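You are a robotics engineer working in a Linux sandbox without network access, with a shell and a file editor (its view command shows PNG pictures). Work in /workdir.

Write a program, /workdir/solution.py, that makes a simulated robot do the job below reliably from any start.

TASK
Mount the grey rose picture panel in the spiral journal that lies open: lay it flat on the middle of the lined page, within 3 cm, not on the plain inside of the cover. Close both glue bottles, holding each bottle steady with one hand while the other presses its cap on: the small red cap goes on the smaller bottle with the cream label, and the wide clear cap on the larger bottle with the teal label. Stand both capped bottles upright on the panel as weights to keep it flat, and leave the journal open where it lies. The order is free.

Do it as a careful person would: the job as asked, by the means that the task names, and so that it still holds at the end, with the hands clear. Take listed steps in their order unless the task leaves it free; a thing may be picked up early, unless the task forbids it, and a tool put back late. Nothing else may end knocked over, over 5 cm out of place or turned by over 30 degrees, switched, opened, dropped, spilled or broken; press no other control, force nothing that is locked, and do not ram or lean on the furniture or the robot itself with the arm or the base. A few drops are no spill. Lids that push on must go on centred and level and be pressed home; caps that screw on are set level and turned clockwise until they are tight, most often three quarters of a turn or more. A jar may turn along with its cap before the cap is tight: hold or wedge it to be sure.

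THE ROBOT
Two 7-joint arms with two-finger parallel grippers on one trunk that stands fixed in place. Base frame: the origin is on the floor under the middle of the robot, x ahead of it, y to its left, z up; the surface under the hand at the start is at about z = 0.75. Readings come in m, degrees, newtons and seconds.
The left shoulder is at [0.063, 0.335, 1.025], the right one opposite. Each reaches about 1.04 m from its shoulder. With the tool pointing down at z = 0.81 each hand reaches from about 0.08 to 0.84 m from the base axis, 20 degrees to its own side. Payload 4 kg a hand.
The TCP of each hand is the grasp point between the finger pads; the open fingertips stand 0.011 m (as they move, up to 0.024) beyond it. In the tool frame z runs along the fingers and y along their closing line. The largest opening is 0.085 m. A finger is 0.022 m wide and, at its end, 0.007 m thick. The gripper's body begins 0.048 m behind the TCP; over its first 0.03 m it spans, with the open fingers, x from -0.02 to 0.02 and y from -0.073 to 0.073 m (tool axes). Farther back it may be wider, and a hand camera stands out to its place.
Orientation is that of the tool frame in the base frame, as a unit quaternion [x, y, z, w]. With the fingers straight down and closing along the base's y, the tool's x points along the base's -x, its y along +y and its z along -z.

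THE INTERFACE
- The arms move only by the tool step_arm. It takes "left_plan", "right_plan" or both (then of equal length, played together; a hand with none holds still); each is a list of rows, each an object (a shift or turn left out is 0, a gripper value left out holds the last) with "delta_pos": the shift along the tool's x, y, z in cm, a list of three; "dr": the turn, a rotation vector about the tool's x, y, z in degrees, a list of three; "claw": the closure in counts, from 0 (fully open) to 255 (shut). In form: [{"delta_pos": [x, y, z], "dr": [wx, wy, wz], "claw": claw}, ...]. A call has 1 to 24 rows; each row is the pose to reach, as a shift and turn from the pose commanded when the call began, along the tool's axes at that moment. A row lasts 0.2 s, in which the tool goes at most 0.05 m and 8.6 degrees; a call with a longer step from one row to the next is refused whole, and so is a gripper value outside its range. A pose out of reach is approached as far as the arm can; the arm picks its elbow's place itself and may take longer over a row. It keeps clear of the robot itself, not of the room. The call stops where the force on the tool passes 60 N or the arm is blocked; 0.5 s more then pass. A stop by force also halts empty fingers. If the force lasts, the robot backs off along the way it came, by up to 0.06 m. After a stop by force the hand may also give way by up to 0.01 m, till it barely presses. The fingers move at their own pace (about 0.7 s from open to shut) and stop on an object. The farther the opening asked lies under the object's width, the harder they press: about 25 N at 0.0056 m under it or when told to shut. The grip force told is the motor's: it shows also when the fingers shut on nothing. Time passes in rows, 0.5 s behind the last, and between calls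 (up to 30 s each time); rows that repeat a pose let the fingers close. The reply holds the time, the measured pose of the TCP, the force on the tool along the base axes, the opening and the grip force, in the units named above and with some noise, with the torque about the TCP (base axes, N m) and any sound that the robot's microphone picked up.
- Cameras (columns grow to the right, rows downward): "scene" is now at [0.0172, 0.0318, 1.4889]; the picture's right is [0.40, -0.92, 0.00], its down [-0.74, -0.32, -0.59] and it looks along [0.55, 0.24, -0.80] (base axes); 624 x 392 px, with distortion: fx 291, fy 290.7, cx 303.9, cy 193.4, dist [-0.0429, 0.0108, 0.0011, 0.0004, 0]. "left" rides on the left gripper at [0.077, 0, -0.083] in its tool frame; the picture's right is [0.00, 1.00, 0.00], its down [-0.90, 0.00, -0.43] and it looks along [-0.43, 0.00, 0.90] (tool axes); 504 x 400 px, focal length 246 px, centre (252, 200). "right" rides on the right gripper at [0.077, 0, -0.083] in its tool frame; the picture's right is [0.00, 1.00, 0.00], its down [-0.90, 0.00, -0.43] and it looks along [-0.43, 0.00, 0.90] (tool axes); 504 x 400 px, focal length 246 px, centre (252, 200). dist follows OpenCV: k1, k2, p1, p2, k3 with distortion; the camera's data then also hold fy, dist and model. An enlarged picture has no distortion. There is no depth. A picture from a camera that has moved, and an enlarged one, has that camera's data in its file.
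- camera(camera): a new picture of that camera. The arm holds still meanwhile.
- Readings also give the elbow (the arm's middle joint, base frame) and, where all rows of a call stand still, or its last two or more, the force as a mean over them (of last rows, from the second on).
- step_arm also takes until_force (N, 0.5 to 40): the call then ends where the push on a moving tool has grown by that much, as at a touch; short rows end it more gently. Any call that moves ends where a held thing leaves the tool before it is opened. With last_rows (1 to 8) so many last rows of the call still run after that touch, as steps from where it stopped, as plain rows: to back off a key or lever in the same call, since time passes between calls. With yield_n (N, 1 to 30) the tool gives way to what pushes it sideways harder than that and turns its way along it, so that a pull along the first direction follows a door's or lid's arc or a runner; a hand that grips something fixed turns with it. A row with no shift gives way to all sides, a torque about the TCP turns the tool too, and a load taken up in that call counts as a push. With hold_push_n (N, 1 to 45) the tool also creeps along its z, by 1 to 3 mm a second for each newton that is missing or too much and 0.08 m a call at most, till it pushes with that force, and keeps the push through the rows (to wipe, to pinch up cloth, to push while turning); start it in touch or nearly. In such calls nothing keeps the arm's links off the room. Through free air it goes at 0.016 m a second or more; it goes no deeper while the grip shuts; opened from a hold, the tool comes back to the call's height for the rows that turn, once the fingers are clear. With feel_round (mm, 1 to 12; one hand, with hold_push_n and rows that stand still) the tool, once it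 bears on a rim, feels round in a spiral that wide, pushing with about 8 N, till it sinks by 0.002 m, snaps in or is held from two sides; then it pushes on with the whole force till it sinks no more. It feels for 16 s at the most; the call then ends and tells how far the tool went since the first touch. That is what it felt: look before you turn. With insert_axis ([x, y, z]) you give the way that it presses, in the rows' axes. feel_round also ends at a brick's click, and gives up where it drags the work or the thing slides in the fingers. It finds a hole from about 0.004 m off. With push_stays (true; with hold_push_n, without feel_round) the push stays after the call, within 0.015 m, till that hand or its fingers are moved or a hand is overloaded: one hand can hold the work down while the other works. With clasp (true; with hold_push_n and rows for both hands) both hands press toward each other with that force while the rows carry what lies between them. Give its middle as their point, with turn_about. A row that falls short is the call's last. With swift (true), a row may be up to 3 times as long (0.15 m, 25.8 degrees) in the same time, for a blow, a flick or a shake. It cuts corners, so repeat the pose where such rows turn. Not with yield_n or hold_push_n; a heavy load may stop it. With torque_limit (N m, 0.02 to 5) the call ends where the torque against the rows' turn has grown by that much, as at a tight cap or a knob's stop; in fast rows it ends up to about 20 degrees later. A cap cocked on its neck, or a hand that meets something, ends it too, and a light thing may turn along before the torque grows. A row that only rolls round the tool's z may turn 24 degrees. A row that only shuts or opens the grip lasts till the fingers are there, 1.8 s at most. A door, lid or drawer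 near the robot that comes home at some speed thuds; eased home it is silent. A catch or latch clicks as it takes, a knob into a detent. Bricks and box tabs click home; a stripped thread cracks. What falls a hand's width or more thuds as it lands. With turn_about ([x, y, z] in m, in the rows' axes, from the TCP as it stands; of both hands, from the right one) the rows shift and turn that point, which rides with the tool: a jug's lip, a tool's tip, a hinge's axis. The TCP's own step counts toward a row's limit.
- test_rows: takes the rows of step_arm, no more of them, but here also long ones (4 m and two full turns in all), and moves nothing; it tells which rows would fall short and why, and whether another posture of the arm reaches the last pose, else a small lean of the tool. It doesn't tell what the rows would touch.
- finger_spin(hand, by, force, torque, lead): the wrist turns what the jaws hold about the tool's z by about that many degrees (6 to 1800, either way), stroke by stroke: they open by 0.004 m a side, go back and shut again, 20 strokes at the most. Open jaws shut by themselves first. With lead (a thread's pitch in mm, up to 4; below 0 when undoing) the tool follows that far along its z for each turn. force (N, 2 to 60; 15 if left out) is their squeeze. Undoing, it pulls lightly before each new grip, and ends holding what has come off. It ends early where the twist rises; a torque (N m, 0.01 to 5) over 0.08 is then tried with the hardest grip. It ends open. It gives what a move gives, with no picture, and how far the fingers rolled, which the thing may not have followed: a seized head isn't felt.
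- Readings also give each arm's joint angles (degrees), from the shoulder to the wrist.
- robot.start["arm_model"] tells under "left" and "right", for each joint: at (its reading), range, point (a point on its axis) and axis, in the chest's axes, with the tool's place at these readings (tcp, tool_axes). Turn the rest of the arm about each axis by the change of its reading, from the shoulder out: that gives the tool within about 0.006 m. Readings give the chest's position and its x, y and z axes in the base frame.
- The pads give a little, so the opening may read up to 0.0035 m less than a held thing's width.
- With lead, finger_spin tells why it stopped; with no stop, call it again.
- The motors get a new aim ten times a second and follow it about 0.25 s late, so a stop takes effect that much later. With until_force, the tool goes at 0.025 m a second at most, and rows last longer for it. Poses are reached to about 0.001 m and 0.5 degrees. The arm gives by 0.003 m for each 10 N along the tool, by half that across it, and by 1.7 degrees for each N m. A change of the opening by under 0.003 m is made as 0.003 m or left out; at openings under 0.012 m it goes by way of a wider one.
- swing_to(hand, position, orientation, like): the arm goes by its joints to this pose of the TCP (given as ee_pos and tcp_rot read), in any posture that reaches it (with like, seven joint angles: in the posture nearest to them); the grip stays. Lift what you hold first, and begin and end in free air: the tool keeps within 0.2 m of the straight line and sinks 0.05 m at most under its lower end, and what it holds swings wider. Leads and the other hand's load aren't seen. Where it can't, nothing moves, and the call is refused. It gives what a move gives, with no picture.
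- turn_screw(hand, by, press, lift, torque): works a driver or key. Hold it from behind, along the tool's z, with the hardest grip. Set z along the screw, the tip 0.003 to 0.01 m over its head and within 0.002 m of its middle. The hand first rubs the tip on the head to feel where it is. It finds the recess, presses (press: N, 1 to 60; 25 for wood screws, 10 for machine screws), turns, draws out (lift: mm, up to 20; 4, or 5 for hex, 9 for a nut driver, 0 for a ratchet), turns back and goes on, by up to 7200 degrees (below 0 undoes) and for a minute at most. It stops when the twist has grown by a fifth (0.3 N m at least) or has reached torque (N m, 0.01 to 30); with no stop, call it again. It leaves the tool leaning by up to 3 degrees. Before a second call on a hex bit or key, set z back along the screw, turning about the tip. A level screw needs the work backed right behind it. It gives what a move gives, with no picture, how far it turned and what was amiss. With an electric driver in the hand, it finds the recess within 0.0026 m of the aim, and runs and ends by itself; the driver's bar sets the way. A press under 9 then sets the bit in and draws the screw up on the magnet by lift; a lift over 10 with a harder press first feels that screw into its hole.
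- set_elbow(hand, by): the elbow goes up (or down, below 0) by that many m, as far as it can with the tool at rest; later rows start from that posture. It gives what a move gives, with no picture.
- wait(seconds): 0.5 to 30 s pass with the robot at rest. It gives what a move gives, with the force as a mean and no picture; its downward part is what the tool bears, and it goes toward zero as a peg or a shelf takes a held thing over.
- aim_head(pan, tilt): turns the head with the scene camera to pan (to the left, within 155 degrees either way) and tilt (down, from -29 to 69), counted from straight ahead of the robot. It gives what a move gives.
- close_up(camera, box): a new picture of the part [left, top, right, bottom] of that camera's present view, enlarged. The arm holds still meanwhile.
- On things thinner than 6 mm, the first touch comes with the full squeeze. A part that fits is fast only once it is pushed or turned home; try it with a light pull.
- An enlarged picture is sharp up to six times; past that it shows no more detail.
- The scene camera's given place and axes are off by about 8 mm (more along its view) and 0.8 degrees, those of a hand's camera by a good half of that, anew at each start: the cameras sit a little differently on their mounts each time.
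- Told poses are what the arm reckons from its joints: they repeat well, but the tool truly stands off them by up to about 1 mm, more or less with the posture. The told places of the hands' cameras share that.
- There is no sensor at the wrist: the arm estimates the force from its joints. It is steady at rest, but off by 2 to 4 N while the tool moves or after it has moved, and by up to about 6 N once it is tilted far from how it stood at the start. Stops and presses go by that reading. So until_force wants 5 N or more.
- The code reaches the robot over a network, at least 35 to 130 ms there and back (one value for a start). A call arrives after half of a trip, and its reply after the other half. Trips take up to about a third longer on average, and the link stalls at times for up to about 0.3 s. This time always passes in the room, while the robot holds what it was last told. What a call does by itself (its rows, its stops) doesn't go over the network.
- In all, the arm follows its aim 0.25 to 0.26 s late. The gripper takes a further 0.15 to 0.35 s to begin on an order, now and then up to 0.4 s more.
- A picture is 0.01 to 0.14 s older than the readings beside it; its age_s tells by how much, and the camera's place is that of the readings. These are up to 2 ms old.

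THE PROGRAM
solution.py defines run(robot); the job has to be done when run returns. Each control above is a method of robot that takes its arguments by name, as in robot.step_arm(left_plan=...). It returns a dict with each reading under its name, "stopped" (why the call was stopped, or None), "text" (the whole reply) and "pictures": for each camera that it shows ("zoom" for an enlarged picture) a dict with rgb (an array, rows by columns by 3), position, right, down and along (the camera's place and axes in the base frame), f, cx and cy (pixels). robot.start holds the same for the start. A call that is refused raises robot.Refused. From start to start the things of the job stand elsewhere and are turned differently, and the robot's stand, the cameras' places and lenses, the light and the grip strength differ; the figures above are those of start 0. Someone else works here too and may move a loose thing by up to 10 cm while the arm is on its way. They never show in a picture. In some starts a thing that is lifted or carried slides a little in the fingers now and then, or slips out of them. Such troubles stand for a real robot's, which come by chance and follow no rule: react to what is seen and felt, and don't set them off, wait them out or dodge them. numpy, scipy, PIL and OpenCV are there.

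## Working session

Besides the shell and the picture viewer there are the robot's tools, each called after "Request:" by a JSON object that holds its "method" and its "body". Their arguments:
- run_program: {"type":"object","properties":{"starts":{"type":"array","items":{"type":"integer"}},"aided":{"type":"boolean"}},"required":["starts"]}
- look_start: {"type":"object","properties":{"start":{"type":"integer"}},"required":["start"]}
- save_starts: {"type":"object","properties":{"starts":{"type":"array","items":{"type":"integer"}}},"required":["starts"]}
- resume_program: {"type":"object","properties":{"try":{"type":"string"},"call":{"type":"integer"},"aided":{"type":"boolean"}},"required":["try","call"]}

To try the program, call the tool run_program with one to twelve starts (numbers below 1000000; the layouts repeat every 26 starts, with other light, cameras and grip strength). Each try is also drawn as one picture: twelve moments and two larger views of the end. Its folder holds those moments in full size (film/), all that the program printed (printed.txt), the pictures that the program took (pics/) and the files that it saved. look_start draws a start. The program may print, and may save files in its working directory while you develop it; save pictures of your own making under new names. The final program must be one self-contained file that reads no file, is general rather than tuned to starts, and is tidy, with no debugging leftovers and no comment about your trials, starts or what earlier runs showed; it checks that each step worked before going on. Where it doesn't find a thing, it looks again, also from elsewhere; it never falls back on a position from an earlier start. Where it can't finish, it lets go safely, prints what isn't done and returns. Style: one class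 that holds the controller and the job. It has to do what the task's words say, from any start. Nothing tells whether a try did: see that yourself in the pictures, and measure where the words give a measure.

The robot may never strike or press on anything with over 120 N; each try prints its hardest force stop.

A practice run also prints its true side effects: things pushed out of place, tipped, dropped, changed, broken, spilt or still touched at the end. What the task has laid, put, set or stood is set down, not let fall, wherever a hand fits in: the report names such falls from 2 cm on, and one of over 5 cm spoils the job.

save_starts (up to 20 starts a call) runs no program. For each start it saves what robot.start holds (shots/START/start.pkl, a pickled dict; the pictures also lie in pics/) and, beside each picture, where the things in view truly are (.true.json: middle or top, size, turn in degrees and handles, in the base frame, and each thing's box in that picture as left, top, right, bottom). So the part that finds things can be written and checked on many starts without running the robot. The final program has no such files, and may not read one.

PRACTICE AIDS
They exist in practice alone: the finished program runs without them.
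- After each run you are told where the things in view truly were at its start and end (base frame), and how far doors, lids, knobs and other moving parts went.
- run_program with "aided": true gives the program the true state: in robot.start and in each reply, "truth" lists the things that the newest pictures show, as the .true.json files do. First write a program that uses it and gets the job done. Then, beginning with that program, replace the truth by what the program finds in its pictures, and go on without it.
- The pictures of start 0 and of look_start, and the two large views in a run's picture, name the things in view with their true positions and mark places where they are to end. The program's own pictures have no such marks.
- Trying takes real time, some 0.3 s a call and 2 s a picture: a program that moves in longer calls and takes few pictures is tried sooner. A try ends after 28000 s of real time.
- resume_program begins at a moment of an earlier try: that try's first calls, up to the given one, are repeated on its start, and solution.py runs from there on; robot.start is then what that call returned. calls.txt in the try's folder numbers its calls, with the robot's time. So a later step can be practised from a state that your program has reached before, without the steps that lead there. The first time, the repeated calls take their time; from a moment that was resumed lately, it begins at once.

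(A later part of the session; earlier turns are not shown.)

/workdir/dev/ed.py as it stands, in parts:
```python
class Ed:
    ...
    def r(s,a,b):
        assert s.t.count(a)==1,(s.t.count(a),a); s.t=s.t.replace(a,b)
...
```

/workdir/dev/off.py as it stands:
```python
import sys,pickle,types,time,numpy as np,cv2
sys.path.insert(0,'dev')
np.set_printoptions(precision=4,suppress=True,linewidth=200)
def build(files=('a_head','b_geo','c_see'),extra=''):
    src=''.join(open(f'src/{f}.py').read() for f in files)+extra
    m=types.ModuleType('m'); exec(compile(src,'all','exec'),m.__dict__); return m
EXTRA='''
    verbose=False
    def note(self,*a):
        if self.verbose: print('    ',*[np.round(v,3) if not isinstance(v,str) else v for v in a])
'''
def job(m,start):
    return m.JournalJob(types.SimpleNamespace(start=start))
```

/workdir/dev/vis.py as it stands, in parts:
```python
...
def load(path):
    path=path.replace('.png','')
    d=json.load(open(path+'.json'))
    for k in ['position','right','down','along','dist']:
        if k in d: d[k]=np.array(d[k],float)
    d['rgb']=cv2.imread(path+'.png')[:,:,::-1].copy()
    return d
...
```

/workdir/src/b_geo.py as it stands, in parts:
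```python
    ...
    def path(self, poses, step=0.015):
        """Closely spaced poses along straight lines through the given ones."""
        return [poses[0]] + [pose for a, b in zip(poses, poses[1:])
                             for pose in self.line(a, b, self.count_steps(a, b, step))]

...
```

```bash
cd /workdir && sed -n 270,530p src/d_job.py; cat dev/mk.py dev/mock.py dev/lg.sh
```

```text
    def panel_grasp(self):
        """Fingers level with the desk's top, one over and one under the overhanging side."""
        (centre, turn), half = self.panel_frame()
        pinch = np.r_[(centre - (half - 0.02) * turn[:, 1])[:2], TABLE + 0.0005]
        for skew in range(2, 26, 4):
            grasp = self.backed((pinch, self.tool(self.bearing(turn[:, 1]) - skew, 90, 90)), self.fingertip(0))
            if self.in_reach('right', grasp) and self.in_reach('right', self.backed(grasp, 0.05)):
                return grasp
        raise Trouble('the panel is out of reach at the edge')

    def laying_pose(self, in_hand, half):
        """The tool's pose when the panel slopes down to the page with its far side in place."""
        slope = self.page[1] @ self.turned([1, 0, 0], -35)
        far = self.page[0] + half * self.page[1][:, 1] + 0.0025 * UP
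        return self.chain((far - half * slope[:, 1], slope), self.inverse(in_hand))

    def lay_panel(self):
        hand, toward = 'right', self.page[1][:, 1]
        laying = (self.page[0] - 0.085 * toward + 0.03 * UP, self.tool(self.bearing(toward), 55, 90))
        beside = [(laying[0] - 0.02 * self.page[1][:, 0] * side, laying[1]) for side in (-1, 1)]
        self.make_room(self.swept(hand, beside, 0.017))
        for _ in range(3):
            if 0.026 < self.overhang() and abs(self.bearing(self.panel_frame()[0][1][:, 0])) < 12:
                break
            self.push_panel()
            self.note('overhang', self.overhang())
        else:
            raise Trouble('the panel did not come to overhang the edge')
        self.checkpoint('pushed')
        grasp, (frame, half) = self.panel_grasp(), self.panel_frame()
        self.things['panel'] = frame
        if self.pose(hand)[1][2, 2] > -0.5:
            self.go_home(hand)
        self.set_gap(hand, 0.028)
        steep = self.turned(grasp[1][:, 0] * np.sign(np.cross(grasp[1][:, 0], grasp[1][:, 2])[2]), -45) @ grasp[1]
        self.travel(hand, (self.backed(grasp, 0.08)[0] + 0.11 * UP, steep))
        self.move(hand, self.backed(grasp, 0.05))
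        self.move(hand, grasp, 0.015)
        self.grip(hand, 'panel')
        laying = self.laying_pose(self.held[hand][1], half)
        self.move(hand, self.raised(grasp, 0.03), 0.01)
        self.move(hand, (grasp[0] + (laying[0][2] + 0.028 - grasp[0][2]) * UP, laying[1]), 0.015)
        self.travel(hand, self.raised(laying, 0.028), low=True)
        self.move(hand, laying, 0.006)
        if self.lost(hand):
            raise Trouble('the panel slipped from the fingers')
        del self.held[hand]
        self.set_gap(hand, 0.0168)
        under = laying[1][:, 1] * -np.sign(laying[1][2, 1])
        tip = self.page[0] - (half - 0.013) * toward + 0.004 * UP
        resting = self.backed((tip - 0.016 * under, laying[1]), self.fingertip(0))
        self.move(hand, resting, 0.006)
        self.move(hand, (resting[0] - 0.03 * toward, resting[1]), 0.004)
        self.move(hand, self.raised(self.pose(hand), 0.05), 0.02)

    def nudge_panel(self):
        """Draws the panel to the middle of the page with two fingertips on top of it."""
        hand = 'left'
        self.set_gap(hand, 0.048)
        above = (self.things['panel'][0] + (self.fingertip(0.048) + 0.012) * UP, self.tool(0))
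        self.travel(hand, above)
        self.touch(hand, 0.012, 5)
        origin, turn = self.pose(hand)
        self.move(hand, (origin + self.panel_off_page() * [1, 1, 0], turn), 0.005, hold_push_n=6)
        self.move(hand, self.raised(self.pose(hand), 0.04), 0.02)

    # ------------------------------------------------------------------ the bottles

    def capping_pose(self, in_hand, mouth, bearing):
        """The left hand's pose with the cap upright, its camera facing the hand that holds the bottle."""
        turn = self.along(UP, in_hand[1][:, 2])
        facing = bearing if turn[2, 2] < -0.7 else bearing - 180
        turn = self.turned(UP, facing - self.bearing(turn @ [1, 0, 1])) @ turn
        return mouth - turn @ in_hand[0], turn

    def capping_place(self, name, fetch):
        """A bare spot where both hands have room to cap the held bottle, and the holding hand's bearing."""
        cap = CAP_OF[name]
        load = (cap, self.chain(self.inverse(fetch), self.things[cap]))
        fetching = self.swept('left', [fetch, self.backed(fetch, 0.1)], self.opening(cap))
        others = self.obstacles('left', (name, cap))[len(self.swept('right', [fetch])[0]):]
        standing = self.things[cap][1][2, 2] > 0.9
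        ideal = self.page[0][:2] + ([0.13, -0.27] if standing else [0.21, -0.22])
        for foot, bearing in product(self.free_spots(name, ideal), (55, 40, 70, 85) if standing else (70, 60, 80)):
            poses = [self.capping_pose(load[1], foot + (SEAT_HEIGHT[name] + by) * UP, bearing) for by in (0, 0.05)]
            poses.append(self.backed(poses[0], 0.07))
            if not all(self.in_reach('left', pose) for pose in poses) or not self.can_hold(name, foot, bearing, 0.02):
                continue
            holder = self.swept('right', [self.holding(name, foot, bearing)])
            if min(self.apart(self.swept('left', poses, 0.03, load), others).min(), self.apart(holder, fetching)[0]) > 0.025:
                return foot, bearing
        raise Trouble(f'no place to cap the {name}')

    def take_cap(self, cap):
        self.reach_for('left', cap, self.cap_grasp)
        if self.things[cap][1][2, 2] < 0.9:
            self.set_gap('left', 2 * self.profile(cap)[1][0] + 0.004)
            self.touch('left', 0.002, 5)
        self.grip('left', cap)
        self.move('left', self.backed(self.pose('left'), 0.03), 0.01)

    def sight_cap(self, name):
        """Measures the cap in the fingers and the bottle under it with both cameras."""
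        cap, mouth, bottle = CAP_OF[name], self.in_hand('left'), self.in_hand('right')
        views = [self.look(hand, mouth[0], 0.075) for hand in SIDE]
        self.checkpoint('sight', views)
        seen, share = self.fit_round(views, cap, mouth, [0.003, 0.003, 0.003, 0.06, 0.06, 0], (0.005, 0.0025, 0.0012))
        self.note('cap', 1000 * (seen[0] - mouth[0]), seen[1][:2, 2] * 57.3, share)
        if share > 0.4:
            self.held['left'] = (cap, self.chain(self.inverse(self.pose('left')), seen))
        seen, share = self.fit_round(views, name, bottle, [0.002, 0.002, 0.0005, 0, 0, 0], (0.003, 0.0012))
        self.note('bottle', 1000 * (seen[0] - bottle[0]), share)
        if share > 0.3:
            self.held['right'] = (name, self.chain(self.inverse(self.pose('right')), seen))

    def press_cap(self, name, bearing):
        """Lines the cap up over the nozzle by sight and presses it down until it snaps home."""
        def over(height):
            return self.capping_pose(self.held['left'][1], self.in_hand('right')[0] + height * UP, bearing)

        seat, top = SEAT_HEIGHT[name], self.profile(name)[0][-1]
        self.travel('left', over(top + 0.03))
        for height in (top + 0.007, (top + seat) / 2):
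            self.move('left', over(height), 0.008)
            self.sight_cap(name)
            self.move('left', over(height), 0.008)
        self.checkpoint('aligned')
        self.touch('left', (top - seat) / 2 - 0.005, 5)
        self.note('touch', 1000 * (self.in_hand('left')[0] - self.in_hand('right')[0]))
        down = (self.pose('left')[1].T @ -UP).tolist()
        for push in (18, 28):
            reply = self.call('step_arm', left_plan=[{}] * 4, hold_push_n=push, feel_round=3, insert_axis=down)
            self.note('press', 1000 * (self.in_hand('left')[0] - self.in_hand('right')[0]), self.state['left_ft_force'])
            if 'snap' in reply['text']:
                return
        raise Trouble(f'the cap did not snap onto the {name}')

    def close_bottle(self, name):
        """Caps a bottle on the bare desk; the right hand holds it throughout and afterwards."""
        cap = CAP_OF[name]
        fetch, room = self.cap_grasp(cap, (name,))
        if room < 0.008:
            self.make_room(self.swept('left', [fetch, self.backed(fetch, 0.1)], self.opening(cap)), name)
            fetch = self.cap_grasp(cap, (name,))[0]
        self.take_bottle(name)
        foot, bearing = self.capping_place(name, fetch)
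        self.note('station', foot, bearing)
        self.carry_bottle(foot, bearing)
        self.set_gap('right', self.gap('right') + 0.008)
        self.set_gap('right', 0)
        self.checkpoint('held')
        self.take_cap(cap)
        self.press_cap(name, bearing)
        self.capped.add(name)
        self.release('left')
        del self.things[cap]
        self.go_home('left')
        self.checkpoint('capped')

    def stand_on_panel(self, name):
        if 'right' not in self.held:
            self.take_bottle(name)
        foot = self.things['panel'][0] + self.page[1] @ ON_PANEL[name]
        for room, bearing in product((0.012, 0.004), (70, 80, 60, 90, 50, 100)):
            if self.can_hold(name, foot, bearing, room):
                break
        else:
            raise Trouble(f'no room for the {name} on the panel')
        self.carry_bottle(foot, bearing)
        self.release('right')

    # ------------------------------------------------------------------ the job

    def panel_laid(self):
        return 'panel' in self.things and np.linalg.norm(self.panel_off_page()) < 0.018

    def on_panel(self, name):
        if name not in self.things or 'panel' not in self.things:
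            return False
        offset = self.chain(self.inverse(self.things['panel']), self.things[name])[0]
        return bool(np.all(np.abs(offset) < [PANEL_HALF[0] - 0.015, PANEL_HALF[1] - 0.015, 0.008]))

    def undone(self):
        """What is left to do, by the latest look."""
        return ([] if self.panel_laid() else ['lay the panel on the lined page']) + [
            task for name in CAP_OF for task, done in ((f'cap the {name}', name in self.capped),
                                                       (f'stand the {name} on the panel', self.on_panel(name)))
            if not done]

    def need(self, *names):
        for name in names:
            if name not in self.things:
                raise Trouble(f'the {name} was not found')

    def next_step(self):
        self.need('panel')
        if not self.panel_laid():
            return self.nudge_panel() if self.things['panel'][0][2] > PAGE - 0.005 else self.lay_panel()
        name = next(name for name in CAP_OF if name not in self.capped or not self.on_panel(name))
        self.need(name)
        if name not in self.capped:
            self.need(CAP_OF[name])
            self.close_bottle(name)
        return self.stand_on_panel(name)

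    def put_back(self, hand):
        """Returns a hand's load to where it last stood."""
        goal = self.taken[hand]
        if self.span(self.pose(hand), goal)[0] > 0.006:
            self.move(hand, self.raised(self.pose(hand), 0.025), 0.01)
            self.travel(hand, self.raised(goal, 0.03), low=True)
            self.move(hand, goal, 0.004, until_force=8)
        self.release(hand)

    def let_go(self):
        """Frees both hands, setting down what they still hold."""
        for hand in SIDE:
            if hand in self.held and not self.lost(hand):
                self.put_back(hand)
            elif hand in self.held:
                del self.held[hand]
                self.set_gap(hand, 0.06)
                self.move(hand, self.backed(self.pose(hand), 0.06), 0.015)

    def prepare(self):
        """Calibrates the hands' cameras and rolls the wrists to the middle of their range."""
        pictures = {hand: self.robot.start['pictures'][hand] for hand in SIDE}
        rolls = {hand: -side * self.state[hand + '_joint angles'][6] for hand, side in SIDE.items()}
        for hand in SIDE:
            self.calibrate(hand, pictures[hand])
        self.call('step_arm', **{hand + '_plan': [{'dr': [0, 0, rolls[hand] * row / 8]} for row in range(1, 9)]
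                                 for hand in SIDE})
        for hand in SIDE:
            self.move(hand, self.lookout(hand, HOME))
            if hand not in self.mount and not self.calibrate(hand, self.call('camera', camera=hand)['pictures'][hand]):
                self.mount[hand] = (CAMERA_AT, CAMERA_AXES)

    def run(self):
        self.prepare()
        for _ in range(8):
            try:
                self.survey()
                if not self.undone():
                    print('The job is done.')
                    return
                self.checkpoint('step')
                self.next_step()
            except (Trouble, self.robot.Refused) as trouble:
                print('Trouble:', trouble)
                self.debug_trouble()
                self.let_go()
        print('Not done:', '; '.join(self.undone()))


def run(robot):
    JournalJob(robot).run()
"""mk.py dev [resume TRY TAG [code]] | final"""
import sys,re,pickle,base64,glob,zlib
src=''.join(open(f'/workdir/src/{f}.py').read() for f in ('a_head','b_geo','c_see','d_job'))
HOOKS=r'''

import pickle, base64, zlib, traceback
np.set_printoptions(precision=3, suppress=True, linewidth=200)
KEYS = ('mount', 'things', 'held', 'capped', 'page', 'desk', 'bare', 'lamp')
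class Stop(BaseException): pass
class Dev(JournalJob):
    calls = 0; log = None; STOP = %(stop)r; truth = {}
    def say(self, *a):
        if Dev.log is None: Dev.log = open('log.txt', 'w')
        print('[%%d t%%.0f]' %% (self.calls, self.state['time']), *a, file=Dev.log, flush=True)
    def note(self, *a):
        self.say(*[v if isinstance(v, (str, type(None))) else np.round(v, 3) for v in a])
    def call(self, control, **kw):
        r = JournalJob.call(self, control, **kw); self.calls += 1
        for t in r.get('truth') or []: self.truth[t['name']] = t
        extra = [l for l in r['text'].split('\n') if not l.startswith(('time', 'left_', 'right_', 'chest', 'head pan', 'left joints', 'right joints', 'truth'))]
        if control in ('step_arm', 'swing_to'):
            for h in SIDE:
                if h + '_plan' in kw or kw.get('hand') == h:
                    self.say('  ', control[:5], h, np.array(r[h + '_ee_pos']), 'q', np.round(r[h + '_joint angles']).astype(int), 'F', r[h + '_ft_force'], 'gap', r[h + '_finger_gap'], self.slid(h, r), ' | '.join(extra)[:300])
        return r
    def slid(self, h, r):
        N = {'panel': 'rose picture panel', 'tacky bottle': 'tacky glue bottle', 'paper bottle': 'paper glue bottle', 'clear cap': 'clear glue cap'}
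        if h not in self.held: return ''
        n = self.held[h][0]; t = [t for t in r.get('truth') or [] if t['name'] == N.get(n)]
        if not t: return 'H'
        p = self.in_hand(h); c = p[0] + p[1][:, 2] * (0 if n == 'panel' else PROFILES[n][-1][0] / 2000)
        return 'H%%s/%%s' %% (np.round(1000 * (np.array(t[0]['centre']) - c)).astype(int), t[0].get('tilt'))
    def checkpoint(self, tag, views=None):
        self.say('== checkpoint', tag)
        d = {k: getattr(self, k) for k in self.__dict__ if k not in ('robot', 'calls', 'state')}
        d['state'] = {k: v for k, v in self.state.items() if k != 'pictures'}
        pack = None if views is None else [{k: (v.astype(np.float16) if k == 'rgb' else v) for k, v in w.items() if k != 'whole'} for w in views]
        open('cp_%%03d_%%s.pkl' %% (self.calls, tag), 'wb').write(zlib.compress(pickle.dumps({'job': d, 'views': pack, 'truth': dict(self.truth)}), 1))
    def debug_trouble(self):
        self.say(traceback.format_exc()[-700:])
        self.checkpoint('trouble')
        if self.STOP: raise Stop
def run(robot):
    job = Dev(robot)
    try:
%(body)s
    except Stop: print('stopped for debugging')
    print('calls', job.calls, 'time', job.state['time'])
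'''
if sys.argv[1]=='final':
    src=re.sub(r'(?m)^ *self\.(note|checkpoint|debug_trouble)\(.*\)\n','',src)
else:
    body='        job.run()'
    if len(sys.argv)>2:
        f=glob.glob(f'/workdir/runs/{sys.argv[2]}/cp_{sys.argv[3]}*.pkl')[0]
        d=pickle.loads(zlib.decompress(open(f,'rb').read()))['job']; d.pop('state'); n=int(f.split('cp_')[1][:3])
        blob=base64.b64encode(zlib.compress(pickle.dumps(d))).decode()
        code=sys.argv[4] if len(sys.argv)>4 else ''
        body=f"        job.__dict__.update(pickle.loads(zlib.decompress(base64.b64decode({blob!r})))); job.calls = {n}; job.prepare = lambda: None\n"
        if code: body+=f"        try: {code}\n        except Trouble as e: print('Trouble', e); job.debug_trouble(); job.let_go()\n"
        body+="        job.run()"
        print('resume at call',n)
    src+=HOOKS%dict(stop=sys.argv[1]=='stop',body=body)
open('/workdir/solution.py','w').write(src); compile(src,'s','exec'); print(len(src.splitlines()),'lines')
import sys; sys.path.insert(0,'dev')
from off import *
from lay import layout
import traceback
from scipy.spatial.transform import Rotation as Rot
m=build(('a_head','b_geo','c_see','d_job')); JJ=m.JournalJob; UP=m.UP
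class Refused(Exception): pass
class Mock(JJ):
    verbose=False
    def __init__(s,n,seed=None):
        st=pickle.load(open(f'shots/{n}/start.pkl','rb')); st.pop('pictures')
        JJ.__init__(s,types.SimpleNamespace(start=st,Refused=Refused)); s.state=dict(st); s.notes=[]; s.t=0; s.high=0
        T=layout(n); c=lambda k,z:np.r_[T[k]['centre'][:2],z]
        off=c('clear glue cap',0)-[0.52,0.15,0]; s.off=off; I=np.eye(3)
        ax=s.turned(UP,-77)@[np.cos(0.12),0,-np.sin(0.12)]
        s.W={'panel':(c('rose picture panel',0.751),I),'tacky bottle':(c('tacky glue bottle',0.75),I),'paper bottle':(c('paper glue bottle',0.75),I),'clear cap':(c('clear glue cap',0.75),I),'red cap':(off+[0.811,0.239,0.76],s.along(ax))}
        if seed is not None:
            rng=np.random.default_rng(seed); k=list(s.W)[rng.integers(5)]
            for _ in range(100):
                p=s.W[k][0]+s.turned(UP,rng.uniform(0,360))[:,0]*rng.uniform(0.04,0.1); r=p-off; mg=0.07 if k=='panel' else 0.025
                if r[0]>0.26+mg and r[0]<0.88 and r[1]>-0.38+mg and not(r[0]<0.54+mg and r[1]>0.2-mg) and all(np.linalg.norm((p-q[0])[:2])>(0.11 if 'panel' in (k,o) else 0.06) for o,q in s.W.items() if o!=k):
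                    s.W[k]=(p,s.W[k][1]); s.notes.append('moved %s %s'%(k,np.round(p[:2],2))); break
        s.things=dict(s.W)
    def note(s,*a):
        if s.verbose: print('    ',*[np.round(v,3) if not isinstance(v,str) else v for v in a])
        if a[0] in('park','station'): s.notes.append(' '.join(str(np.round(v,2)) if not isinstance(v,str) else v for v in a))
        if a[0]=='way' and a[1] in s.held and s.held[a[1]][0] in ('panel',*m.CAP_OF) and a[2]>3: s.notes.append('HIGH '+s.held[a[1]][0])
    def checkpoint(s,*a): pass
    def debug_trouble(s): s.notes.append('TROUBLE '+traceback.format_exc().split('\n')[-2][-60:]); (s.verbose and traceback.print_exc()); raise StopIteration
    def prepare(s):
        for h in m.SIDE: s.setp(h,s.lookout(h,m.HOME)); s.state[h+'_joint angles']=m.POSTURES['down']
    def setp(s,h,p): s.state[h+'_ee_pos']=p[0]; s.state[h+'_tcp_rot']=Rot.from_matrix(p[1]).as_quat()
    def call(s,c,**kw):
        s.state['stopped']=None; s.state['text']='snap'
        if c=='swing_to': s.t+=8; s.state[kw['hand']+'_joint angles']=kw['like']; s.setp(kw['hand'],(np.array(kw['position']),Rot.from_quat(kw['orientation']).as_matrix()))
        if c=='step_arm':
            for h in m.SIDE:
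                if h+'_plan' in kw:
                    r=kw[h+'_plan'][-1]; s.t+=0.2*len(kw[h+'_plan'])+0.6; d=np.array(r.get('delta_pos',[0,0,0]))/100
                    if 'until_force' in kw: d=d*(1-0.012/max(np.linalg.norm(d),0.012)); s.state['stopped']='as was asked'
                    s.setp(h,s.chain(s.pose(h),(d,Rot.from_rotvec(r.get('dr',[0,0,0]),degrees=True).as_matrix())))
                    if 'claw' in r: s.state[h+'_finger_gap']=float(np.interp(r['claw'],[0,60,110,150,170,205,255],[0.0853,0.0656,0.0484,0.035,0.028,0.0168,0.04 if h=='right' and s.pose(h)[0][2]>0.78 else 0.013]))
        return s.state
    def look(s,*a): return None
    def sight_cap(s,n): pass
    def look_again(s,h,n): return 0
    def lay_panel(s):
        JJ.lay_panel(s); s.things['panel']=s.raised(s.page,0.001)
    def survey(s):
        for h in m.SIDE: s.go_home(h)
        o=s.off; s.page=(o+[0.41,0.302,m.PAGE],s.turned(UP,-12)); s.desk=o[:2]+[0.28,-0.38]; s.lamp=o+[0.98,0.165,0.76]
        P=s.area(0.004,0.75); r=P-o; x,y=r[...,0],r[...,1]; box=lambda a,b,c,d:(x>a)&(x<b)&(y>c)&(y<d)
        occ=box(0.57,1,0.21,1)|box(0.57,0.62,-0.36,0.005)|box(0.68,0.72,-0.11,-0.06)|box(0.775,0.93,-0.26,-0.05)|(np.hypot(x-0.98,y-0.165)<0.085)|box(0.28,0.54,0.21,0.55)
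        for k,p in s.things.items(): occ|=np.hypot(*(P-p[0])[...,:2].transpose(2,0,1))<(0.08 if k=='panel' else 0.03)
        occ[0]=occ[:,0]=True; s.bare=cv2.distanceTransform((~occ).astype(np.uint8),cv2.DIST_L2,5)*0.004
if __name__=='__main__':
    Mock.verbose=len(sys.argv)>3; import io,contextlib
    for n in eval(sys.argv[1]):
      for seed in eval(sys.argv[2]):
        J=Mock(n,None if seed is None else 100*n+seed); t0=time.time()
        try:
            with contextlib.redirect_stdout(sys.stdout if Mock.verbose else io.StringIO()): J.run()
        except StopIteration: pass
        if seed is None or J.undone() or any(k in ' '.join(J.notes) for k in('HIGH','SWING')): print(n,seed,'OK' if not J.undone() else 'FAIL','t%.0f cpu%.1f'%(J.t,time.time()-t0),'; '.join(J.notes))
#!/bin/bash
# lg.sh TRY [from] [to]  : compact log
sed -E 's/ +/ /g; s/\[ /[/g; s/ \]/]/g; s/stopped in row ([0-9]+) \([a-z]+ hand\)/SIR\1/; s/; the commanded pose (is now the measured one|now lies.*)//; s/step_ //; s/the force on the tool changed by as much as was asked/touch/' /workdir/runs/$1/log.txt | awk -v a=${2:-0} -v b=${3:-9999} '{n=substr($1,2)+0} /^\[/{k=(n>=a&&n<=b)} k' | cut -c1-${4:-230}
```

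```bash
cd /workdir && cat dev/why.py dev/ed.py dev/lay.py; python3 dev/mock.py '[11]' '[None]' v | tail -40; python3 dev/why.py '[11]' | tail -30
```

```text
import sys; sys.path.insert(0,'dev')
from mock import *
class W(Mock):
    def is_clear(s,hand,way,obs):
        ok=Mock.is_clear(s,hand,way,obs)
        if not ok and s.last!=id(obs):
            s.last=id(obs); P=s.path(way); B=s.swept(hand,P); g=s.apart(B,obs); st=[np.linalg.norm(s.wrist(hand,p)) for p in P]
            own=B[:,:len(s.hand_balls(0))]; fl=np.min(own[...,2]-own[...,3],1)-m.CLUTTER
            print(hand,s.held.get(hand,[''])[0],len(way),way[0][0],way[-1][0],'gap',np.round([g[0],g.min(),g[-1]],3),'floor',np.round([fl[0],fl.min(),fl[-1]],3),'stretch',np.round([min(st),max(st)],3))
        s.keep=obs
        return ok
    last=None
for n in eval(sys.argv[1]):
    print('--',n); J=W(n,eval(sys.argv[2]) if len(sys.argv)>2 else None)
    try: J.run()
    except StopIteration: pass
class Ed:
    def __init__(s,f): s.p=f'/workdir/src/{f}.py' if '/' not in f else f; s.t=open(s.p).read()
    def __enter__(s): return s
    def __exit__(s,k,*a):
        if k is None: open(s.p,'w').write(s.t)
    def r(s,a,b):
        assert s.t.count(a)==1,(s.t.count(a),a); s.t=s.t.replace(a,b)
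    def fn(s,name,new):
        """replace a whole method"""
        import re
        m=re.search(r'(?m)^(    @staticmethod\n)?    def '+name+r'\(.*\n(?:(?:     .*)?\n)*',s.t); assert m,name
        s.t=s.t[:m.start()]+(new.rstrip('\n')+'\n\n' if new else '')+s.t[m.end():]
import json,glob,numpy as np
def layout(s):
    T={}
    for f in glob.glob(f'shots/{s}/pics/*.true.json'):
        for t in json.load(open(f))['things']: T[t['name']]=t
    return T
if __name__=='__main__':
  for s in range(27):
    T=layout(s); c=lambda n:np.array(T[n]['centre'][:2]) if n in T else np.array([np.nan]*2)
    off=c('first chipboard page of the brown journal')-[0.41,0.302]
    if np.isnan(off[0]): off=c('brown spiral journal')-[0.412,0.31]
    f=lambda v:'(%.3f,%6.3f)'%tuple(v)
    print('%2d off(%5.2f,%5.2f)'%(s,*off),'panel',f(c('rose picture panel')),T.get('rose picture panel',{}).get('yaw'),'tacky',f(c('tacky glue bottle')),'paper',f(c('paper glue bottle')),'clear',f(c('clear glue cap')))
     park paper bottle
     way right 3
     grip paper bottle 40.0 [-50.743   0.     21.469]
     way right 2
     down paper bottle [-0. -0. -0.]
     way right 2
     way right 3
Trouble: no clear way for the right hand
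11 None FAIL t40 cpu0.0 park paper bottle; TROUBLE m.Trouble: no clear way for the right hand
-- 11
right  2 [ 0.313  -0.278   0.9376] [ 0.313  -0.278   0.7796] gap [0.399 0.342 0.342] floor [ 0.155 -0.003 -0.003] stretch [0.266 0.341]
Trouble: no clear way for the right handTraceback (most recent call last):
  File "all", line 1294, in run
  File "all", line 1245, in next_step
  File "/workdir/dev/mock.py", line 48, in lay_panel
    JJ.lay_panel(s); s.things['panel']=s.raised(s.page,0.001)
    ~~~~~~~~~~~~^^^
  File "all", line 1072, in lay_panel
  File "all", line 1033, in push_panel
  File "all", line 354, in travel
m.Trouble: no clear way for the right hand
```

View /workdir/start0/pics/000_scene.png

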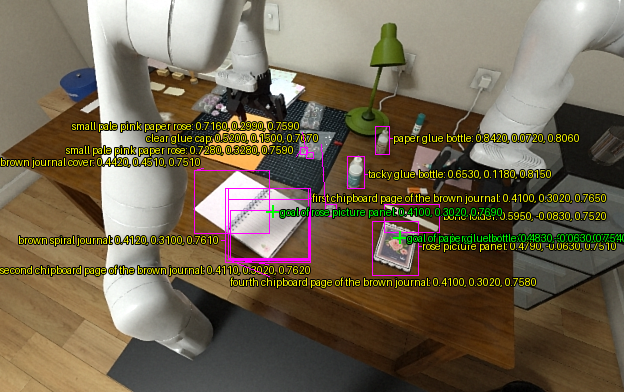

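```bash
cd /workdir && python3 -c "
import pickle
st=pickle.load(open('shots/0/start.pkl','rb'))
for j in st['arm_model']['right']['joints'] if 'joints' in st['arm_model']['right'] else [st['arm_model']['right']]: print(j)
"; python3 dev/lay.py
```

```text
{'at': [3.35, 21.62, -37.37, 80.86, 13.01, 81.77, 139.36], 'range': [[-175.0, 175.0], [-126.0, 126.0], [-175.0, 175.0], [2.0, 145.0], [-175.0, 175.0], [-117.0, 117.0], [-175.0, 175.0]], 'point': [[0.06, -0.33, -0.1284], [0.0603, -0.3354, 0.0], [0.1381, -0.3372, 0.1956], [0.2116, -0.3278, 0.3926], [0.3644, -0.1887, 0.3645], [0.4439, -0.1203, 0.3495], [0.4439, -0.1199, 0.1821]], 'axis': [[0.0, 0.0, 1.0], [-0.0584, 0.9983, 0.0], [-0.3679, -0.0215, -0.9296], [-0.6097, 0.7604, 0.2237], [-0.7516, -0.6442, 0.1415], [-0.6507, 0.7594, 0.0009], [-0.0007, -0.0018, 1.0]], 'slides': [False, False, False, False, False, False, False], 'tcp': [0.444, -0.1197, 0.04], 'tool_axes': [[-1.0, 0.0009, -0.0007], [0.0009, 1.0, 0.0018], [0.0007, 0.0018, -1.0]]}
 0 off( 0.00, 0.00) panel (0.479,-0.063) -90.0 tacky (0.653, 0.118) paper (0.842, 0.072) clear (0.520, 0.150)
 1 off( 0.00,-0.05) panel (0.413,-0.356) -90.0 tacky (0.786,-0.007) paper (0.471,-0.006) clear (0.520, 0.100)
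 2 off( 0.00,-0.05) panel (0.351,-0.224) -90.0 tacky (0.550,-0.050) paper (0.836, 0.084) clear (0.520, 0.100)
 3 off(-0.05, 0.00) panel (0.282,-0.124) -90.0 tacky (0.482,-0.054) paper (0.439, 0.070) clear (0.470, 0.150)
 4 off( 0.00,-0.05) panel (0.498,-0.148) -90.0 tacky (0.604, 0.110) paper (0.433, 0.026) clear (0.520, 0.100)
 5 off( 0.05, 0.00) panel (0.416,-0.017) -90.0 tacky (0.788, 0.086) paper (0.571,-0.055) clear (0.570, 0.150)
 6 off( 0.00, 0.00) panel (0.449,-0.083) -90.0 tacky (0.809, 0.139) paper (0.790,-0.012) clear (0.520, 0.150)
 7 off( 0.05, 0.00) panel (0.527,-0.078) -90.0 tacky (0.751, 0.160) paper (0.906, 0.086) clear (0.570, 0.150)
 8 off( 0.00,-0.05) panel (0.365, 0.004) -90.0 tacky (0.654,-0.045) paper (0.545,-0.227) clear (0.520, 0.100)
 9 off( 0.00,-0.10) panel (0.360,-0.246) -90.0 tacky (0.578,-0.018) paper (0.435,-0.002) clear (0.520, 0.050)
10 off(-0.05,-0.10) panel (0.443,-0.105) -90.0 tacky (0.797, 0.030) paper (0.626,-0.040) clear (0.470, 0.050)
11 off(-0.05,-0.05) panel (0.313,-0.351) -90.0 tacky (0.767, 0.071) paper (0.387,-0.024) clear (0.470, 0.100)
12 off(-0.05,-0.05) panel (0.313,-0.145) -90.0 tacky (0.790, 0.098) paper (0.736,-0.040) clear (0.470, 0.100)
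13 off( 0.05,-0.05) panel (0.500,-0.322) -90.0 tacky (0.741,-0.002) paper (0.698, 0.073) clear (0.570, 0.100)
14 off( 0.00,-0.05) panel (0.425,-0.152) -90.0 tacky (0.749, 0.109) paper (0.571, 0.061) clear (0.520, 0.100)
15 off( 0.00,-0.05) panel (0.374, 0.007) -90.0 tacky (0.855,-0.038) paper (0.653, 0.037) clear (0.520, 0.100)
16 off( 0.00,-0.05) panel (0.471,-0.060) -90.0 tacky (0.713, 0.072) paper (0.651,-0.206) clear (0.520, 0.100)
17 off( 0.00,-0.05) panel (0.418,-0.208) -90.0 tacky (0.745, 0.013) paper (0.430, 0.033) clear (0.520, 0.100)
18 off( 0.00,-0.10) panel (0.343,-0.364) -90.0 tacky (0.715, 0.028) paper (0.680,-0.038) clear (0.520, 0.050)
19 off( 0.00,-0.05) panel (0.338,-0.080) -90.0 tacky (0.533,-0.038) paper (0.546,-0.124) clear (0.520, 0.100)
20 off( 0.00,-0.05) panel (0.477,-0.134) -90.0 tacky (0.791,-0.022) paper (0.731, 0.076) clear (0.520, 0.100)
21 off(-0.05, 0.00) panel (0.314,-0.029) -90.0 tacky (0.531, 0.056) paper (0.741, 0.104) clear (0.470, 0.150)
22 off(-0.05,-0.05) panel (0.361,-0.312) -90.0 tacky (0.756, 0.007) paper (0.583, 0.075) clear (0.470, 0.100)
23 off( 0.00,-0.05) panel (0.380,-0.183) -90.0 tacky (0.713, 0.069) paper (0.724,-0.043) clear (0.520, 0.100)
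24 off( 0.00, 0.00) panel (0.364,-0.196) -90.0 tacky (0.810, 0.091) paper (0.591, 0.111) clear (0.520, 0.150)
25 off(-0.05,-0.05) panel (0.294,-0.157) -90.0 tacky (0.717,-0.057) paper (0.644,-0.049) clear (0.470, 0.100)
26 off( 0.00, 0.00) panel (0.479,-0.063) -90.0 tacky (0.653, 0.118) paper (0.842, 0.072) clear (0.520, 0.150)
```

```bash
cd /workdir && python3 - <<'E'
import sys; sys.path.insert(0,'dev')
from ed import Ed
with Ed('b_geo') as e:
    e.r("and 0.275 < min(stretch)","and 0.244 < min(stretch)")
E
python3 dev/mock.py 'range(26)' '[None]' | cut -c1-200; python3 dev/mock.py 'range(26)' 'range(6)' | grep FAIL | cut -c1-220; python3 dev/mk.py stop
```

```text
0 None OK t199 cpu0.1 station [0.54 0.04 0.75] 55; station [0.62 0.08 0.75] 80
1 None OK t229 cpu0.2 park paper bottle; station [ 0.54 -0.01  0.75] 70; station [0.62 0.03 0.75] 80
2 None OK t196 cpu0.1 station [0.5  0.   0.75] 70; station [0.62 0.03 0.75] 80
3 None OK t202 cpu0.6 station [0.53 0.05 0.75] 85; HIGH tacky bottle; station [0.57 0.08 0.75] 70
4 None OK t231 cpu0.1 park paper bottle; station [ 0.54 -0.01  0.75] 70; station [0.62 0.03 0.75] 80
5 None OK t205 cpu0.5 station [0.51 0.07 0.75] 70; HIGH tacky bottle; station [0.65 0.08 0.75] 80
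6 None OK t199 cpu0.1 station [0.54 0.04 0.75] 55; station [0.62 0.08 0.75] 80
7 None OK t200 cpu0.1 station [0.59 0.04 0.75] 55; station [0.65 0.08 0.75] 80
8 None OK t207 cpu0.4 station [ 0.54 -0.01  0.75] 70; HIGH tacky bottle; station [0.62 0.03 0.75] 80
9 None OK t233 cpu0.4 park paper bottle; station [ 0.54 -0.08  0.75] 70; station [ 0.62 -0.02  0.75] 80
10 None OK t203 cpu0.4 station [ 0.49 -0.06  0.75] 70; station [ 0.57 -0.02  0.75] 70
11 None OK t232 cpu0.3 park paper bottle; station [ 0.49 -0.01  0.75] 70; station [0.57 0.03 0.75] 70
12 None OK t200 cpu0.1 station [ 0.49 -0.01  0.75] 70; station [0.57 0.03 0.75] 70
13 None OK t194 cpu0.1 station [ 0.59 -0.01  0.75] 55; station [0.67 0.02 0.75] 80
14 None OK t201 cpu0.2 station [ 0.54 -0.03  0.75] 70; station [0.63 0.03 0.75] 80
15 None OK t201 cpu0.1 station [ 0.54 -0.01  0.75] 70; station [0.6  0.   0.75] 70
16 None OK t200 cpu0.1 station [ 0.54 -0.01  0.75] 70; station [0.62 0.03 0.75] 80
17 None OK t231 cpu0.1 park paper bottle; station [ 0.54 -0.01  0.75] 70; station [0.58 0.03 0.75] 80
18 None OK t211 cpu0.1 park paper bottle; station [ 0.54 -0.06  0.75] 70; station [ 0.62 -0.02  0.75] 80
19 None OK t202 cpu0.1 station [ 0.47 -0.01  0.75] 70; station [0.62 0.03 0.75] 80
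20 None OK t198 cpu0.1 station [ 0.54 -0.01  0.75] 70; station [0.62 0.03 0.75] 80
21 None OK t199 cpu0.1 station [0.47 0.04 0.75] 70; station [0.57 0.08 0.75] 70
22 None OK t195 cpu0.1 station [ 0.49 -0.01  0.75] 70; station [0.55 0.02 0.75] 70
23 None OK t197 cpu0.1 station [ 0.54 -0.01  0.75] 70; station [0.62 0.03 0.75] 80
24 None OK t201 cpu0.1 station [0.54 0.04 0.75] 55; station [0.65 0.08 0.75] 80
25 None OK t214 cpu0.1 park paper bottle; station [ 0.49 -0.01  0.75] 70; station [0.57 0.03 0.75] 70
7 3 FAIL t121 cpu0.1 moved red cap [0.87 0.17]; station [0.59 0.04 0.75] 55; TROUBLE m.Trouble: the red cap is out of reach
13 4 FAIL t117 cpu0.1 moved red cap [0.85 0.12]; station [ 0.59 -0.01  0.75] 55; TROUBLE m.Trouble: the red cap is out of reach
15 1 FAIL t125 cpu0.1 moved red cap [0.87 0.18]; station [ 0.54 -0.01  0.75] 70; TROUBLE m.Trouble: the red cap is out of reach
21 0 FAIL t145 cpu0.1 moved red cap [0.81 0.22]; station [0.47 0.04 0.75] 70; station [0.57 0.08 0.75] 70; TROUBLE m.Trouble: no clear way for the left hand
1348 lines
```

Request:
{"method": "run_program", "body": {"starts": [0], "aided": true}}

```text
start 0: the program ran to its end; ended at 190 s after 104 calls; force stops 0; side effects: tacky glue is still touched; tacky glue/cap is still touched; picture: runs/012_start0/film.png
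truly, at the start (base frame, m): rose picture panel middle [0.479, -0.063, 0.751], turned -90.0 degrees; first chipboard page of the brown journal middle [0.41, 0.302, 0.765], turned to -0.0 degrees (shut 0.0, open 180.0); paper glue bottle middle [0.842, 0.072, 0.806], turned -89.0 degrees; tacky glue bottle middle [0.653, 0.118, 0.815], turned -111.0 degrees; second chipboard page of the brown journal middle [0.411, 0.302, 0.762], turned to -0.0 degrees (shut 0.0, open 180.0); third chipboard page of the brown journal middle [0.411, 0.302, 0.76], turned to -0.0 degrees (shut 0.0, open 180.0); fourth chipboard page of the brown journal middle [0.41, 0.302, 0.758], turned to -0.0 degrees (shut 0.0, open 180.0); fifth chipboard page of the brown journal middle [0.411, 0.302, 0.756], turned to -0.0 degrees (shut 0.0, open 180.0); sixth chipboard page of the brown journal middle [0.411, 0.302, 0.753], turned to -0.0 degrees (shut 0.0, open 180.0); brown spiral journal middle [0.412, 0.31, 0.761], turned -102.0 degrees; brown journal cover middle [0.442, 0.451, 0.751], turned to 180.0 degrees (shut 0.0, open 180.0); ivory paper rosebud middle [0.706, 0.324, 0.757], turned -12.0 degrees; clear glue cap middle [0.52, 0.15, 0.767], turned -90.0 degrees; small pale pink paper rose middle [0.716, 0.299, 0.759], turned 89.0 degrees; small pale pink paper rose middle [0.728, 0.328, 0.759], turned -120.0 degrees; bone folder middle [0.595, -0.083, 0.752], turned 82.0 degrees
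truly, at the end (base frame, m): rose picture panel middle [0.406, 0.3, 0.766], turned -102.0 degrees; first chipboard page of the brown journal middle [0.41, 0.302, 0.765], turned to -0.0 degrees (shut 0.0, open 180.0); paper glue bottle middle [0.842, 0.072, 0.806], turned -89.0 degrees; tacky glue bottle middle [0.54, 0.025, 0.816], turned -115.0 degrees; clear glue cap middle [0.538, 0.023, 0.874], turned -84.0 degrees; bone folder middle [0.595, -0.083, 0.752], turned 82.0 degrees; eraser middle [0.7, -0.085, 0.756], turned -70.0 degrees; pencil middle [0.575, -0.27, 0.754], turned -87.0 degrees; second chipboard page of the brown journal middle [0.411, 0.302, 0.762], turned to -0.0 degrees (shut 0.0, open 180.0); fourth chipboard page of the brown journal middle [0.41, 0.302, 0.758], turned to -0.0 degrees (shut 0.0, open 180.0); third chipboard page of the brown journal middle [0.411, 0.302, 0.76], turned to -0.0 degrees (shut 0.0, open 180.0); fifth chipboard page of the brown journal middle [0.411, 0.302, 0.756], turned to -0.0 degrees (shut 0.0, open 180.0); sixth chipboard page of the brown journal middle [0.411, 0.302, 0.753], turned to -0.0 degrees (shut 0.0, open 180.0); brown spiral journal middle [0.412, 0.31, 0.761], turned -102.0 degrees; small pale pink paper rose middle [0.716, 0.299, 0.759], turned 89.0 degrees; small pale pink paper rose middle [0.75, 0.288, 0.759], turned 96.0 degrees
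truly, parts that move: first chipboard page of the brown journal turns from 0 (shut) to 180 (open) degrees: -0 at the start, -0 to -0 on the way, -0 at the end; second chipboard page of the brown journal turns from 0 (shut) to 180 (open) degrees: -0 at the start, -0 to -0 on the way, -0 at the end; third chipboard page of the brown journal turns from 0 (shut) to 180 (open) degrees: -0 at the start, -0 to -0 on the way, -0 at the end; fourth chipboard page of the brown journal turns from 0 (shut) to 180 (open) degrees: -0 at the start, -0 to -0 on the way, -0 at the end; fifth chipboard page of the brown journal turns from 0 (shut) to 180 (open) degrees: -0 at the start, -0 to -0 on the way, -0 at the end; sixth chipboard page of the brown journal turns from 0 (shut) to 180 (open) degrees: -0 at the start, -0 to -0 on the way, -0 at the end; brown journal cover turns from 0 (shut) to 180 (open) degrees: 180 at the start, 180 to 180 on the way, 180 at the end; lamp shade turns from -35 (shut) to 20 (open) degrees: 0 at the start, 0 to 0 on the way, 0 at the end
Trouble: the cap did not snap onto the tacky bottle
stopped for debugging
calls 104 time 189.5
```

```bash
cd /workdir && dev/lg.sh 012_start0 60 110 260; ls runs/012_start0 runs/012_start0/pics | tr '\n' ' '; tail -3 runs/012_start0/calls.txt | cut -c1-200
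```

```text
[61 t99] == checkpoint survey
[61 t99] panel [0.408 0.302 0.767] 0.68 0.896
[61 t99] tacky bottle [0.657 0.12 0.75] 0.838 0.85 0.889 0.0
[61 t99] tacky bottle [0.351 0.258 0.75] 0.487 0.364 0.0 0.0
[61 t99] tacky bottle [0.849 0.072 0.75] 0.451 0.361 0.0 0.0
[61 t99] tacky bottle [0.474 0.234 0.75] 0.416 0.343 0.0 0.0
[61 t99] paper bottle [0.846 0.075 0.75] 0.937 0.931 0.0 0.0
[61 t99] paper bottle [0.984 -0.027 0.75] 0.771 0.569 0.148 0.899
[61 t99] paper bottle [0.522 0.153 0.75] 0.613 0.4 0.0 0.0
[61 t99] paper bottle [0.426 0.24 0.75] 0.593 0.447 0.0 0.0
[61 t99] clear [0.523 0.151 0.75] 0.97 0.909
[61 t99] clear [0.587 -0.155 0.75] 0.469 0.51
[61 t99] clear [0.843 0.075 0.75] 0.456 0.623
[61 t99] clear [0.599 -0.013 0.75] 0.424 0.424
[61 t99] red [0.814 0.228 0.758] [-0.167 0.986 0.] 371 0.95 0.482
[61 t99] red [0.814 0.228 0.758] [0.167 -0.986 -0.] 371 1.0 0.507
[61 t99] red [0.818 0.229 0.758] [0.067 -0.998 -0.] 480 1.0 0.374
[61 t99] red [0.818 0.229 0.758] [-0.067 0.998 0.] 480 1.0 0.374
[62 t99] red [0.814 0.229 0.758] [-0.17 0.986 -0.] 327 0.405 1.136
[62 t99] red [0.814 0.229 0.758] [0.17 -0.986 0.] 327 0.173 0.485
[63 t107] left [0.459 0.4 1.08] q [-16 13 -7 86 1 81 9] F [-0.4, 0.0, 0.0] gap 0.0853 
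[63 t107] right [0.46 -0.4 1.08] q [-12 13 -3 86 1 81 10] F [0.4, 0.6, 0.2] gap 0.0853 
[63 t107] survey panel [0.41 0.301 0.767] tacky bottle [0.655 0.12 0.75] paper bottle [0.845 0.074 0.75] clear cap [0.522 0.152 0.75] red cap [0.811 0.242 0.76]
[63 t107] == checkpoint step
[64 t113] swing right [0.62 -0.101 1.03] q [-29 35 -46 120 44 -29 -4] F [-0.5, -1.7, 0.4] gap 0.0853 
[65 t114] right [0.621 -0.1 1.03] q [-29 35 -46 120 44 -29 -4] F [-0.6, -2.3, 0.4] gap 0.0704 
[66 t114] way right 3
[67 t116] right [0.606 0.037 0.964] q [-12 49 -43 111 46 -30 4] F [-0.2, -2.8, 1.3] gap 0.0704 
[68 t117] right [0.607 0.037 0.846] q [-7 64 -34 110 45 -41 15] F [-1.0, -2.5, 0.8] gap 0.0704 
[69 t117] == checkpoint again
[69 t117] again tacky bottle [-0.022 -0.428 0.] 0.609
[70 t119] right [0.635 0.084 0.824] q [-1 68 -34 101 42 -38 14] F [0.0, -2.4, 1.3] gap 0.0704 
[71 t119] == checkpoint again
[71 t119] again tacky bottle [-1.093 -0.054 0.] 0.589
[72 t120] right [0.652 0.117 0.811] q [3 71 -34 95 41 -35 14] F [-0.4, -1.1, 0.6] gap 0.0704 
[73 t122] right [0.652 0.117 0.811] q [3 70 -34 95 41 -35 14] F [0.1, -0.8, 3.3] gap 0.0413 
[73 t122] grip tacky bottle 41.3 [-56.278 0.406 24.259]
[73 t122] station [0.541 0.025 0.75] 55
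[74 t123] right [0.651 0.117 0.831] q [2 68 -34 96 40 -34 13] F [0.0, -1.1, -1.0] gap 0.0413 H[-1 -1 0]/0 
[75 t123] way right 2
[76 t125] right [0.539 0.023 0.831] q [-2 63 -29 126 30 -59 26] F [-1.6, -1.1, -0.7] gap 0.0413 H[-1 -1 1]/0 
[77 t127] right [0.539 0.023 0.811] q [-1 66 -28 124 31 -61 27] F [-1.0, -2.1, 1.8] gap 0.0413 H[-2 0 1]/0 SIR8: touch
[77 t127] down tacky bottle [1.186 0.611 -0.094]
[78 t128] right [0.539 0.023 0.811] q [-1 66 -28 124 31 -61 27] F [-0.8, -2.1, 1.6] gap 0.0492 H[-2 -1 0]/0 
[79 t130] right [0.539 0.023 0.811] q [-1 66 -28 125 31 -61 27] F [-0.9, -2.0, 1.6] gap 0.0413 H[-2 0 0]/0 
[79 t130] == checkpoint held
[80 t132] left [0.46 0.4 1.08] q [-16 13 -7 86 2 81 8] F [-1.0, 0.6, 0.9] gap 0.0352 
[81 t132] way left 3
[82 t134] left [0.522 0.151 0.954] q [18 30 -4 84 2 66 -68] F [0.2, 1.5, 0.6] gap 0.0352 
[83 t135] left [0.522 0.151 0.892] q [18 34 -4 90 2 56 -68] F [-0.1, -0.1, 2.7] gap 0.0352 
[84 t135] == checkpoint again
[84 t135] again clear cap [-2.261 0.41 0.] 1.0
[85 t136] left [0.52 0.153 0.831] q [19 39 -3 94 3 47 -68] F [-1.1, 0.7, 1.6] gap 0.0352 
[86 t136] == checkpoint again
[86 t136] again clear cap [0.269 -0.303 0.] 0.877
[87 t138] left [0.52 0.151 0.792] q [20 42 -3 96 3 42 -68] F [-0.1, -0.4, 2.5] gap 0.0352 
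[88 t139] left [0.52 0.151 0.792] q [19 43 -3 95 3 42 -68] F [-0.2, 1.1, 3.4] gap 0.0136 
[88 t139] grip clear cap 13.6 [0.671 -0.219 42.499]
[89 t140] left [0.52 0.151 0.822] q [18 40 -4 94 3 47 -69] F [-1.4, 1.6, 0.2] gap 0.0136 H[0 -2 0]/0 
[90 t140] way left 4
[91 t143] left [0.519 0.151 0.979] q [18 28 -4 82 2 70 -68] F [-0.2, 0.6, -0.2] gap 0.0136 H[0 -1 0]/0 
[92 t145] left [0.542 0.025 0.979] q [31 39 -2 63 1 78 -88] F [-0.6, 1.2, 1.6] gap 0.0136 H[-1 -2 1]/0 
[93 t147] left [0.542 0.025 0.953] q [31 40 -2 66 1 75 -87] F [0.7, 1.5, 1.9] gap 0.0136 H[0 -2 0]/0 
[94 t148] left [0.541 0.025 0.93] q [31 41 -1 68 1 71 -87] F [-0.1, 1.1, 1.7] gap 0.0136 H[0 -2 1]/0 
[96 t148] == checkpoint sight
[96 t148] cap [2.73 1.041 -0.396] [-3.159 -2.002] 0.52
[96 t148] bottle [-0.966 1.286 -1.044] 0.226
[97 t150] left [0.542 0.024 0.931] q [28 42 -5 66 0 74 -85] F [0.1, 0.8, 0.6] gap 0.0136 H[-2 -2 1]/4 
[98 t151] left [0.541 0.026 0.91] q [28 44 -5 68 0 71 -84] F [0.2, 0.2, 2.4] gap 0.0149 H[-3 -2 1]/4 
[100 t151] == checkpoint sight
[100 t151] cap [-4.118 -4.386 -0.421] [17.053 18.932] 0.462
[100 t151] bottle [-0.102 1.319 -1.145] 0.19
[101 t153] left [0.532 0.014 0.908] q [50 44 8 72 18 68 -106] F [-0.8, 0.4, 1.2] gap 0.0152 H[-3 -4 2]/22 
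[101 t153] == checkpoint aligned
[102 t155] left [0.532 0.014 0.901] q [50 44 8 73 18 67 -106] F [0.2, 1.1, 2.2] gap 0.0152 H[-3 -4 1]/21 SIR4: touch
[102 t155] touch [-0.63 -0.74 110.013]
[103 t173] left [0.533 0.014 0.897] q [50 45 9 71 16 69 -105] F [-0.2, 2.1, 16.9] gap 0.0149 H[-4 -4 1]/18 the left tool went since the first touch: [0.0012, 0.0, -0.0035]
[103 t173] press [-0.636 -0.178 105.638] [-0.2 2.1 16.9]
[104 t190] left [0.533 0.016 0.898] q [50 45 9 71 16 69 -103] F [2.6, -2.5, 9.3] gap 0.0149 H[-3 -3 1]/17 the left tool went since the first touch: [-0.0008, 0.0013, 0.0004]
[104 t190] press [-1.111 0.626 106.011] [2.6 -2.5 9.3]
[104 t190] Traceback (most recent call last):
 File "solution.py", line 1294, in run
 self.next_step()
 ~~~~~~~~~~~~~~^^
 File "solution.py", line 1250, in next_step
 self.close_bottle(name)
 ~~~~~~~~~~~~~~~~~^^^^^^
 File "solution.py", line 1200, in close_bottle
 self.press_cap(name, bearing)
 ~~~~~~~~~~~~~~^^^^^^^^^^^^^^^
 File "solution.py", line 1183, in press_cap
 raise Trouble(f'the cap did not snap onto the {name}')
<run_path>.Trouble: the cap did not snap onto the tacky bottle

[104 t190] == checkpoint trouble
runs/012_start0: calls.txt cp_014_survey.pkl cp_016_step.pkl cp_031_pushed.pkl cp_061_survey.pkl cp_063_step.pkl cp_069_again.pkl cp_071_again.pkl cp_079_held.pkl cp_084_again.pkl cp_086_again.pkl cp_096_sight.pkl cp_100_sight.pkl cp_101_aligned.pkl cp_104_trouble.pkl film film.png log.txt pics printed.txt solution.py  runs/012_start0/pics: 000_left.json 000_left.png 000_right.json 000_right.png 000_scene.json 000_scene.png 009_left.json 009_left.png 010_right.json 010_right.png 012_left.json 012_left.png 013_right.json 013_right.png 015_left.json 015_left.png 016_right.json 016_right.png 017_zoom.json 017_zoom.png 025_right.json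 025_right.png 037_right.json 037_right.png 067_left.json 067_left.png 068_right.json 068_right.png 071_left.json 071_left.png 072_right.json 072_right.png 074_left.json 074_left.png 075_right.json 075_right.png 076_zoom.json 076_zoom.png 085_zoom.json 085_zoom.png 087_zoom.json 087_zoom.png 103_zoom.json 103_zoom.png 105_zoom.json 105_zoom.png 115_zoom.json 115_zoom.png 116_zoom.json 116_zoom.png 120_zoom.json 120_zoom.png 121_zoom.json 121_zoom.png 102 154.7 s step_arm
103 172.7 s step_arm
104 189.5 s step_arm
```

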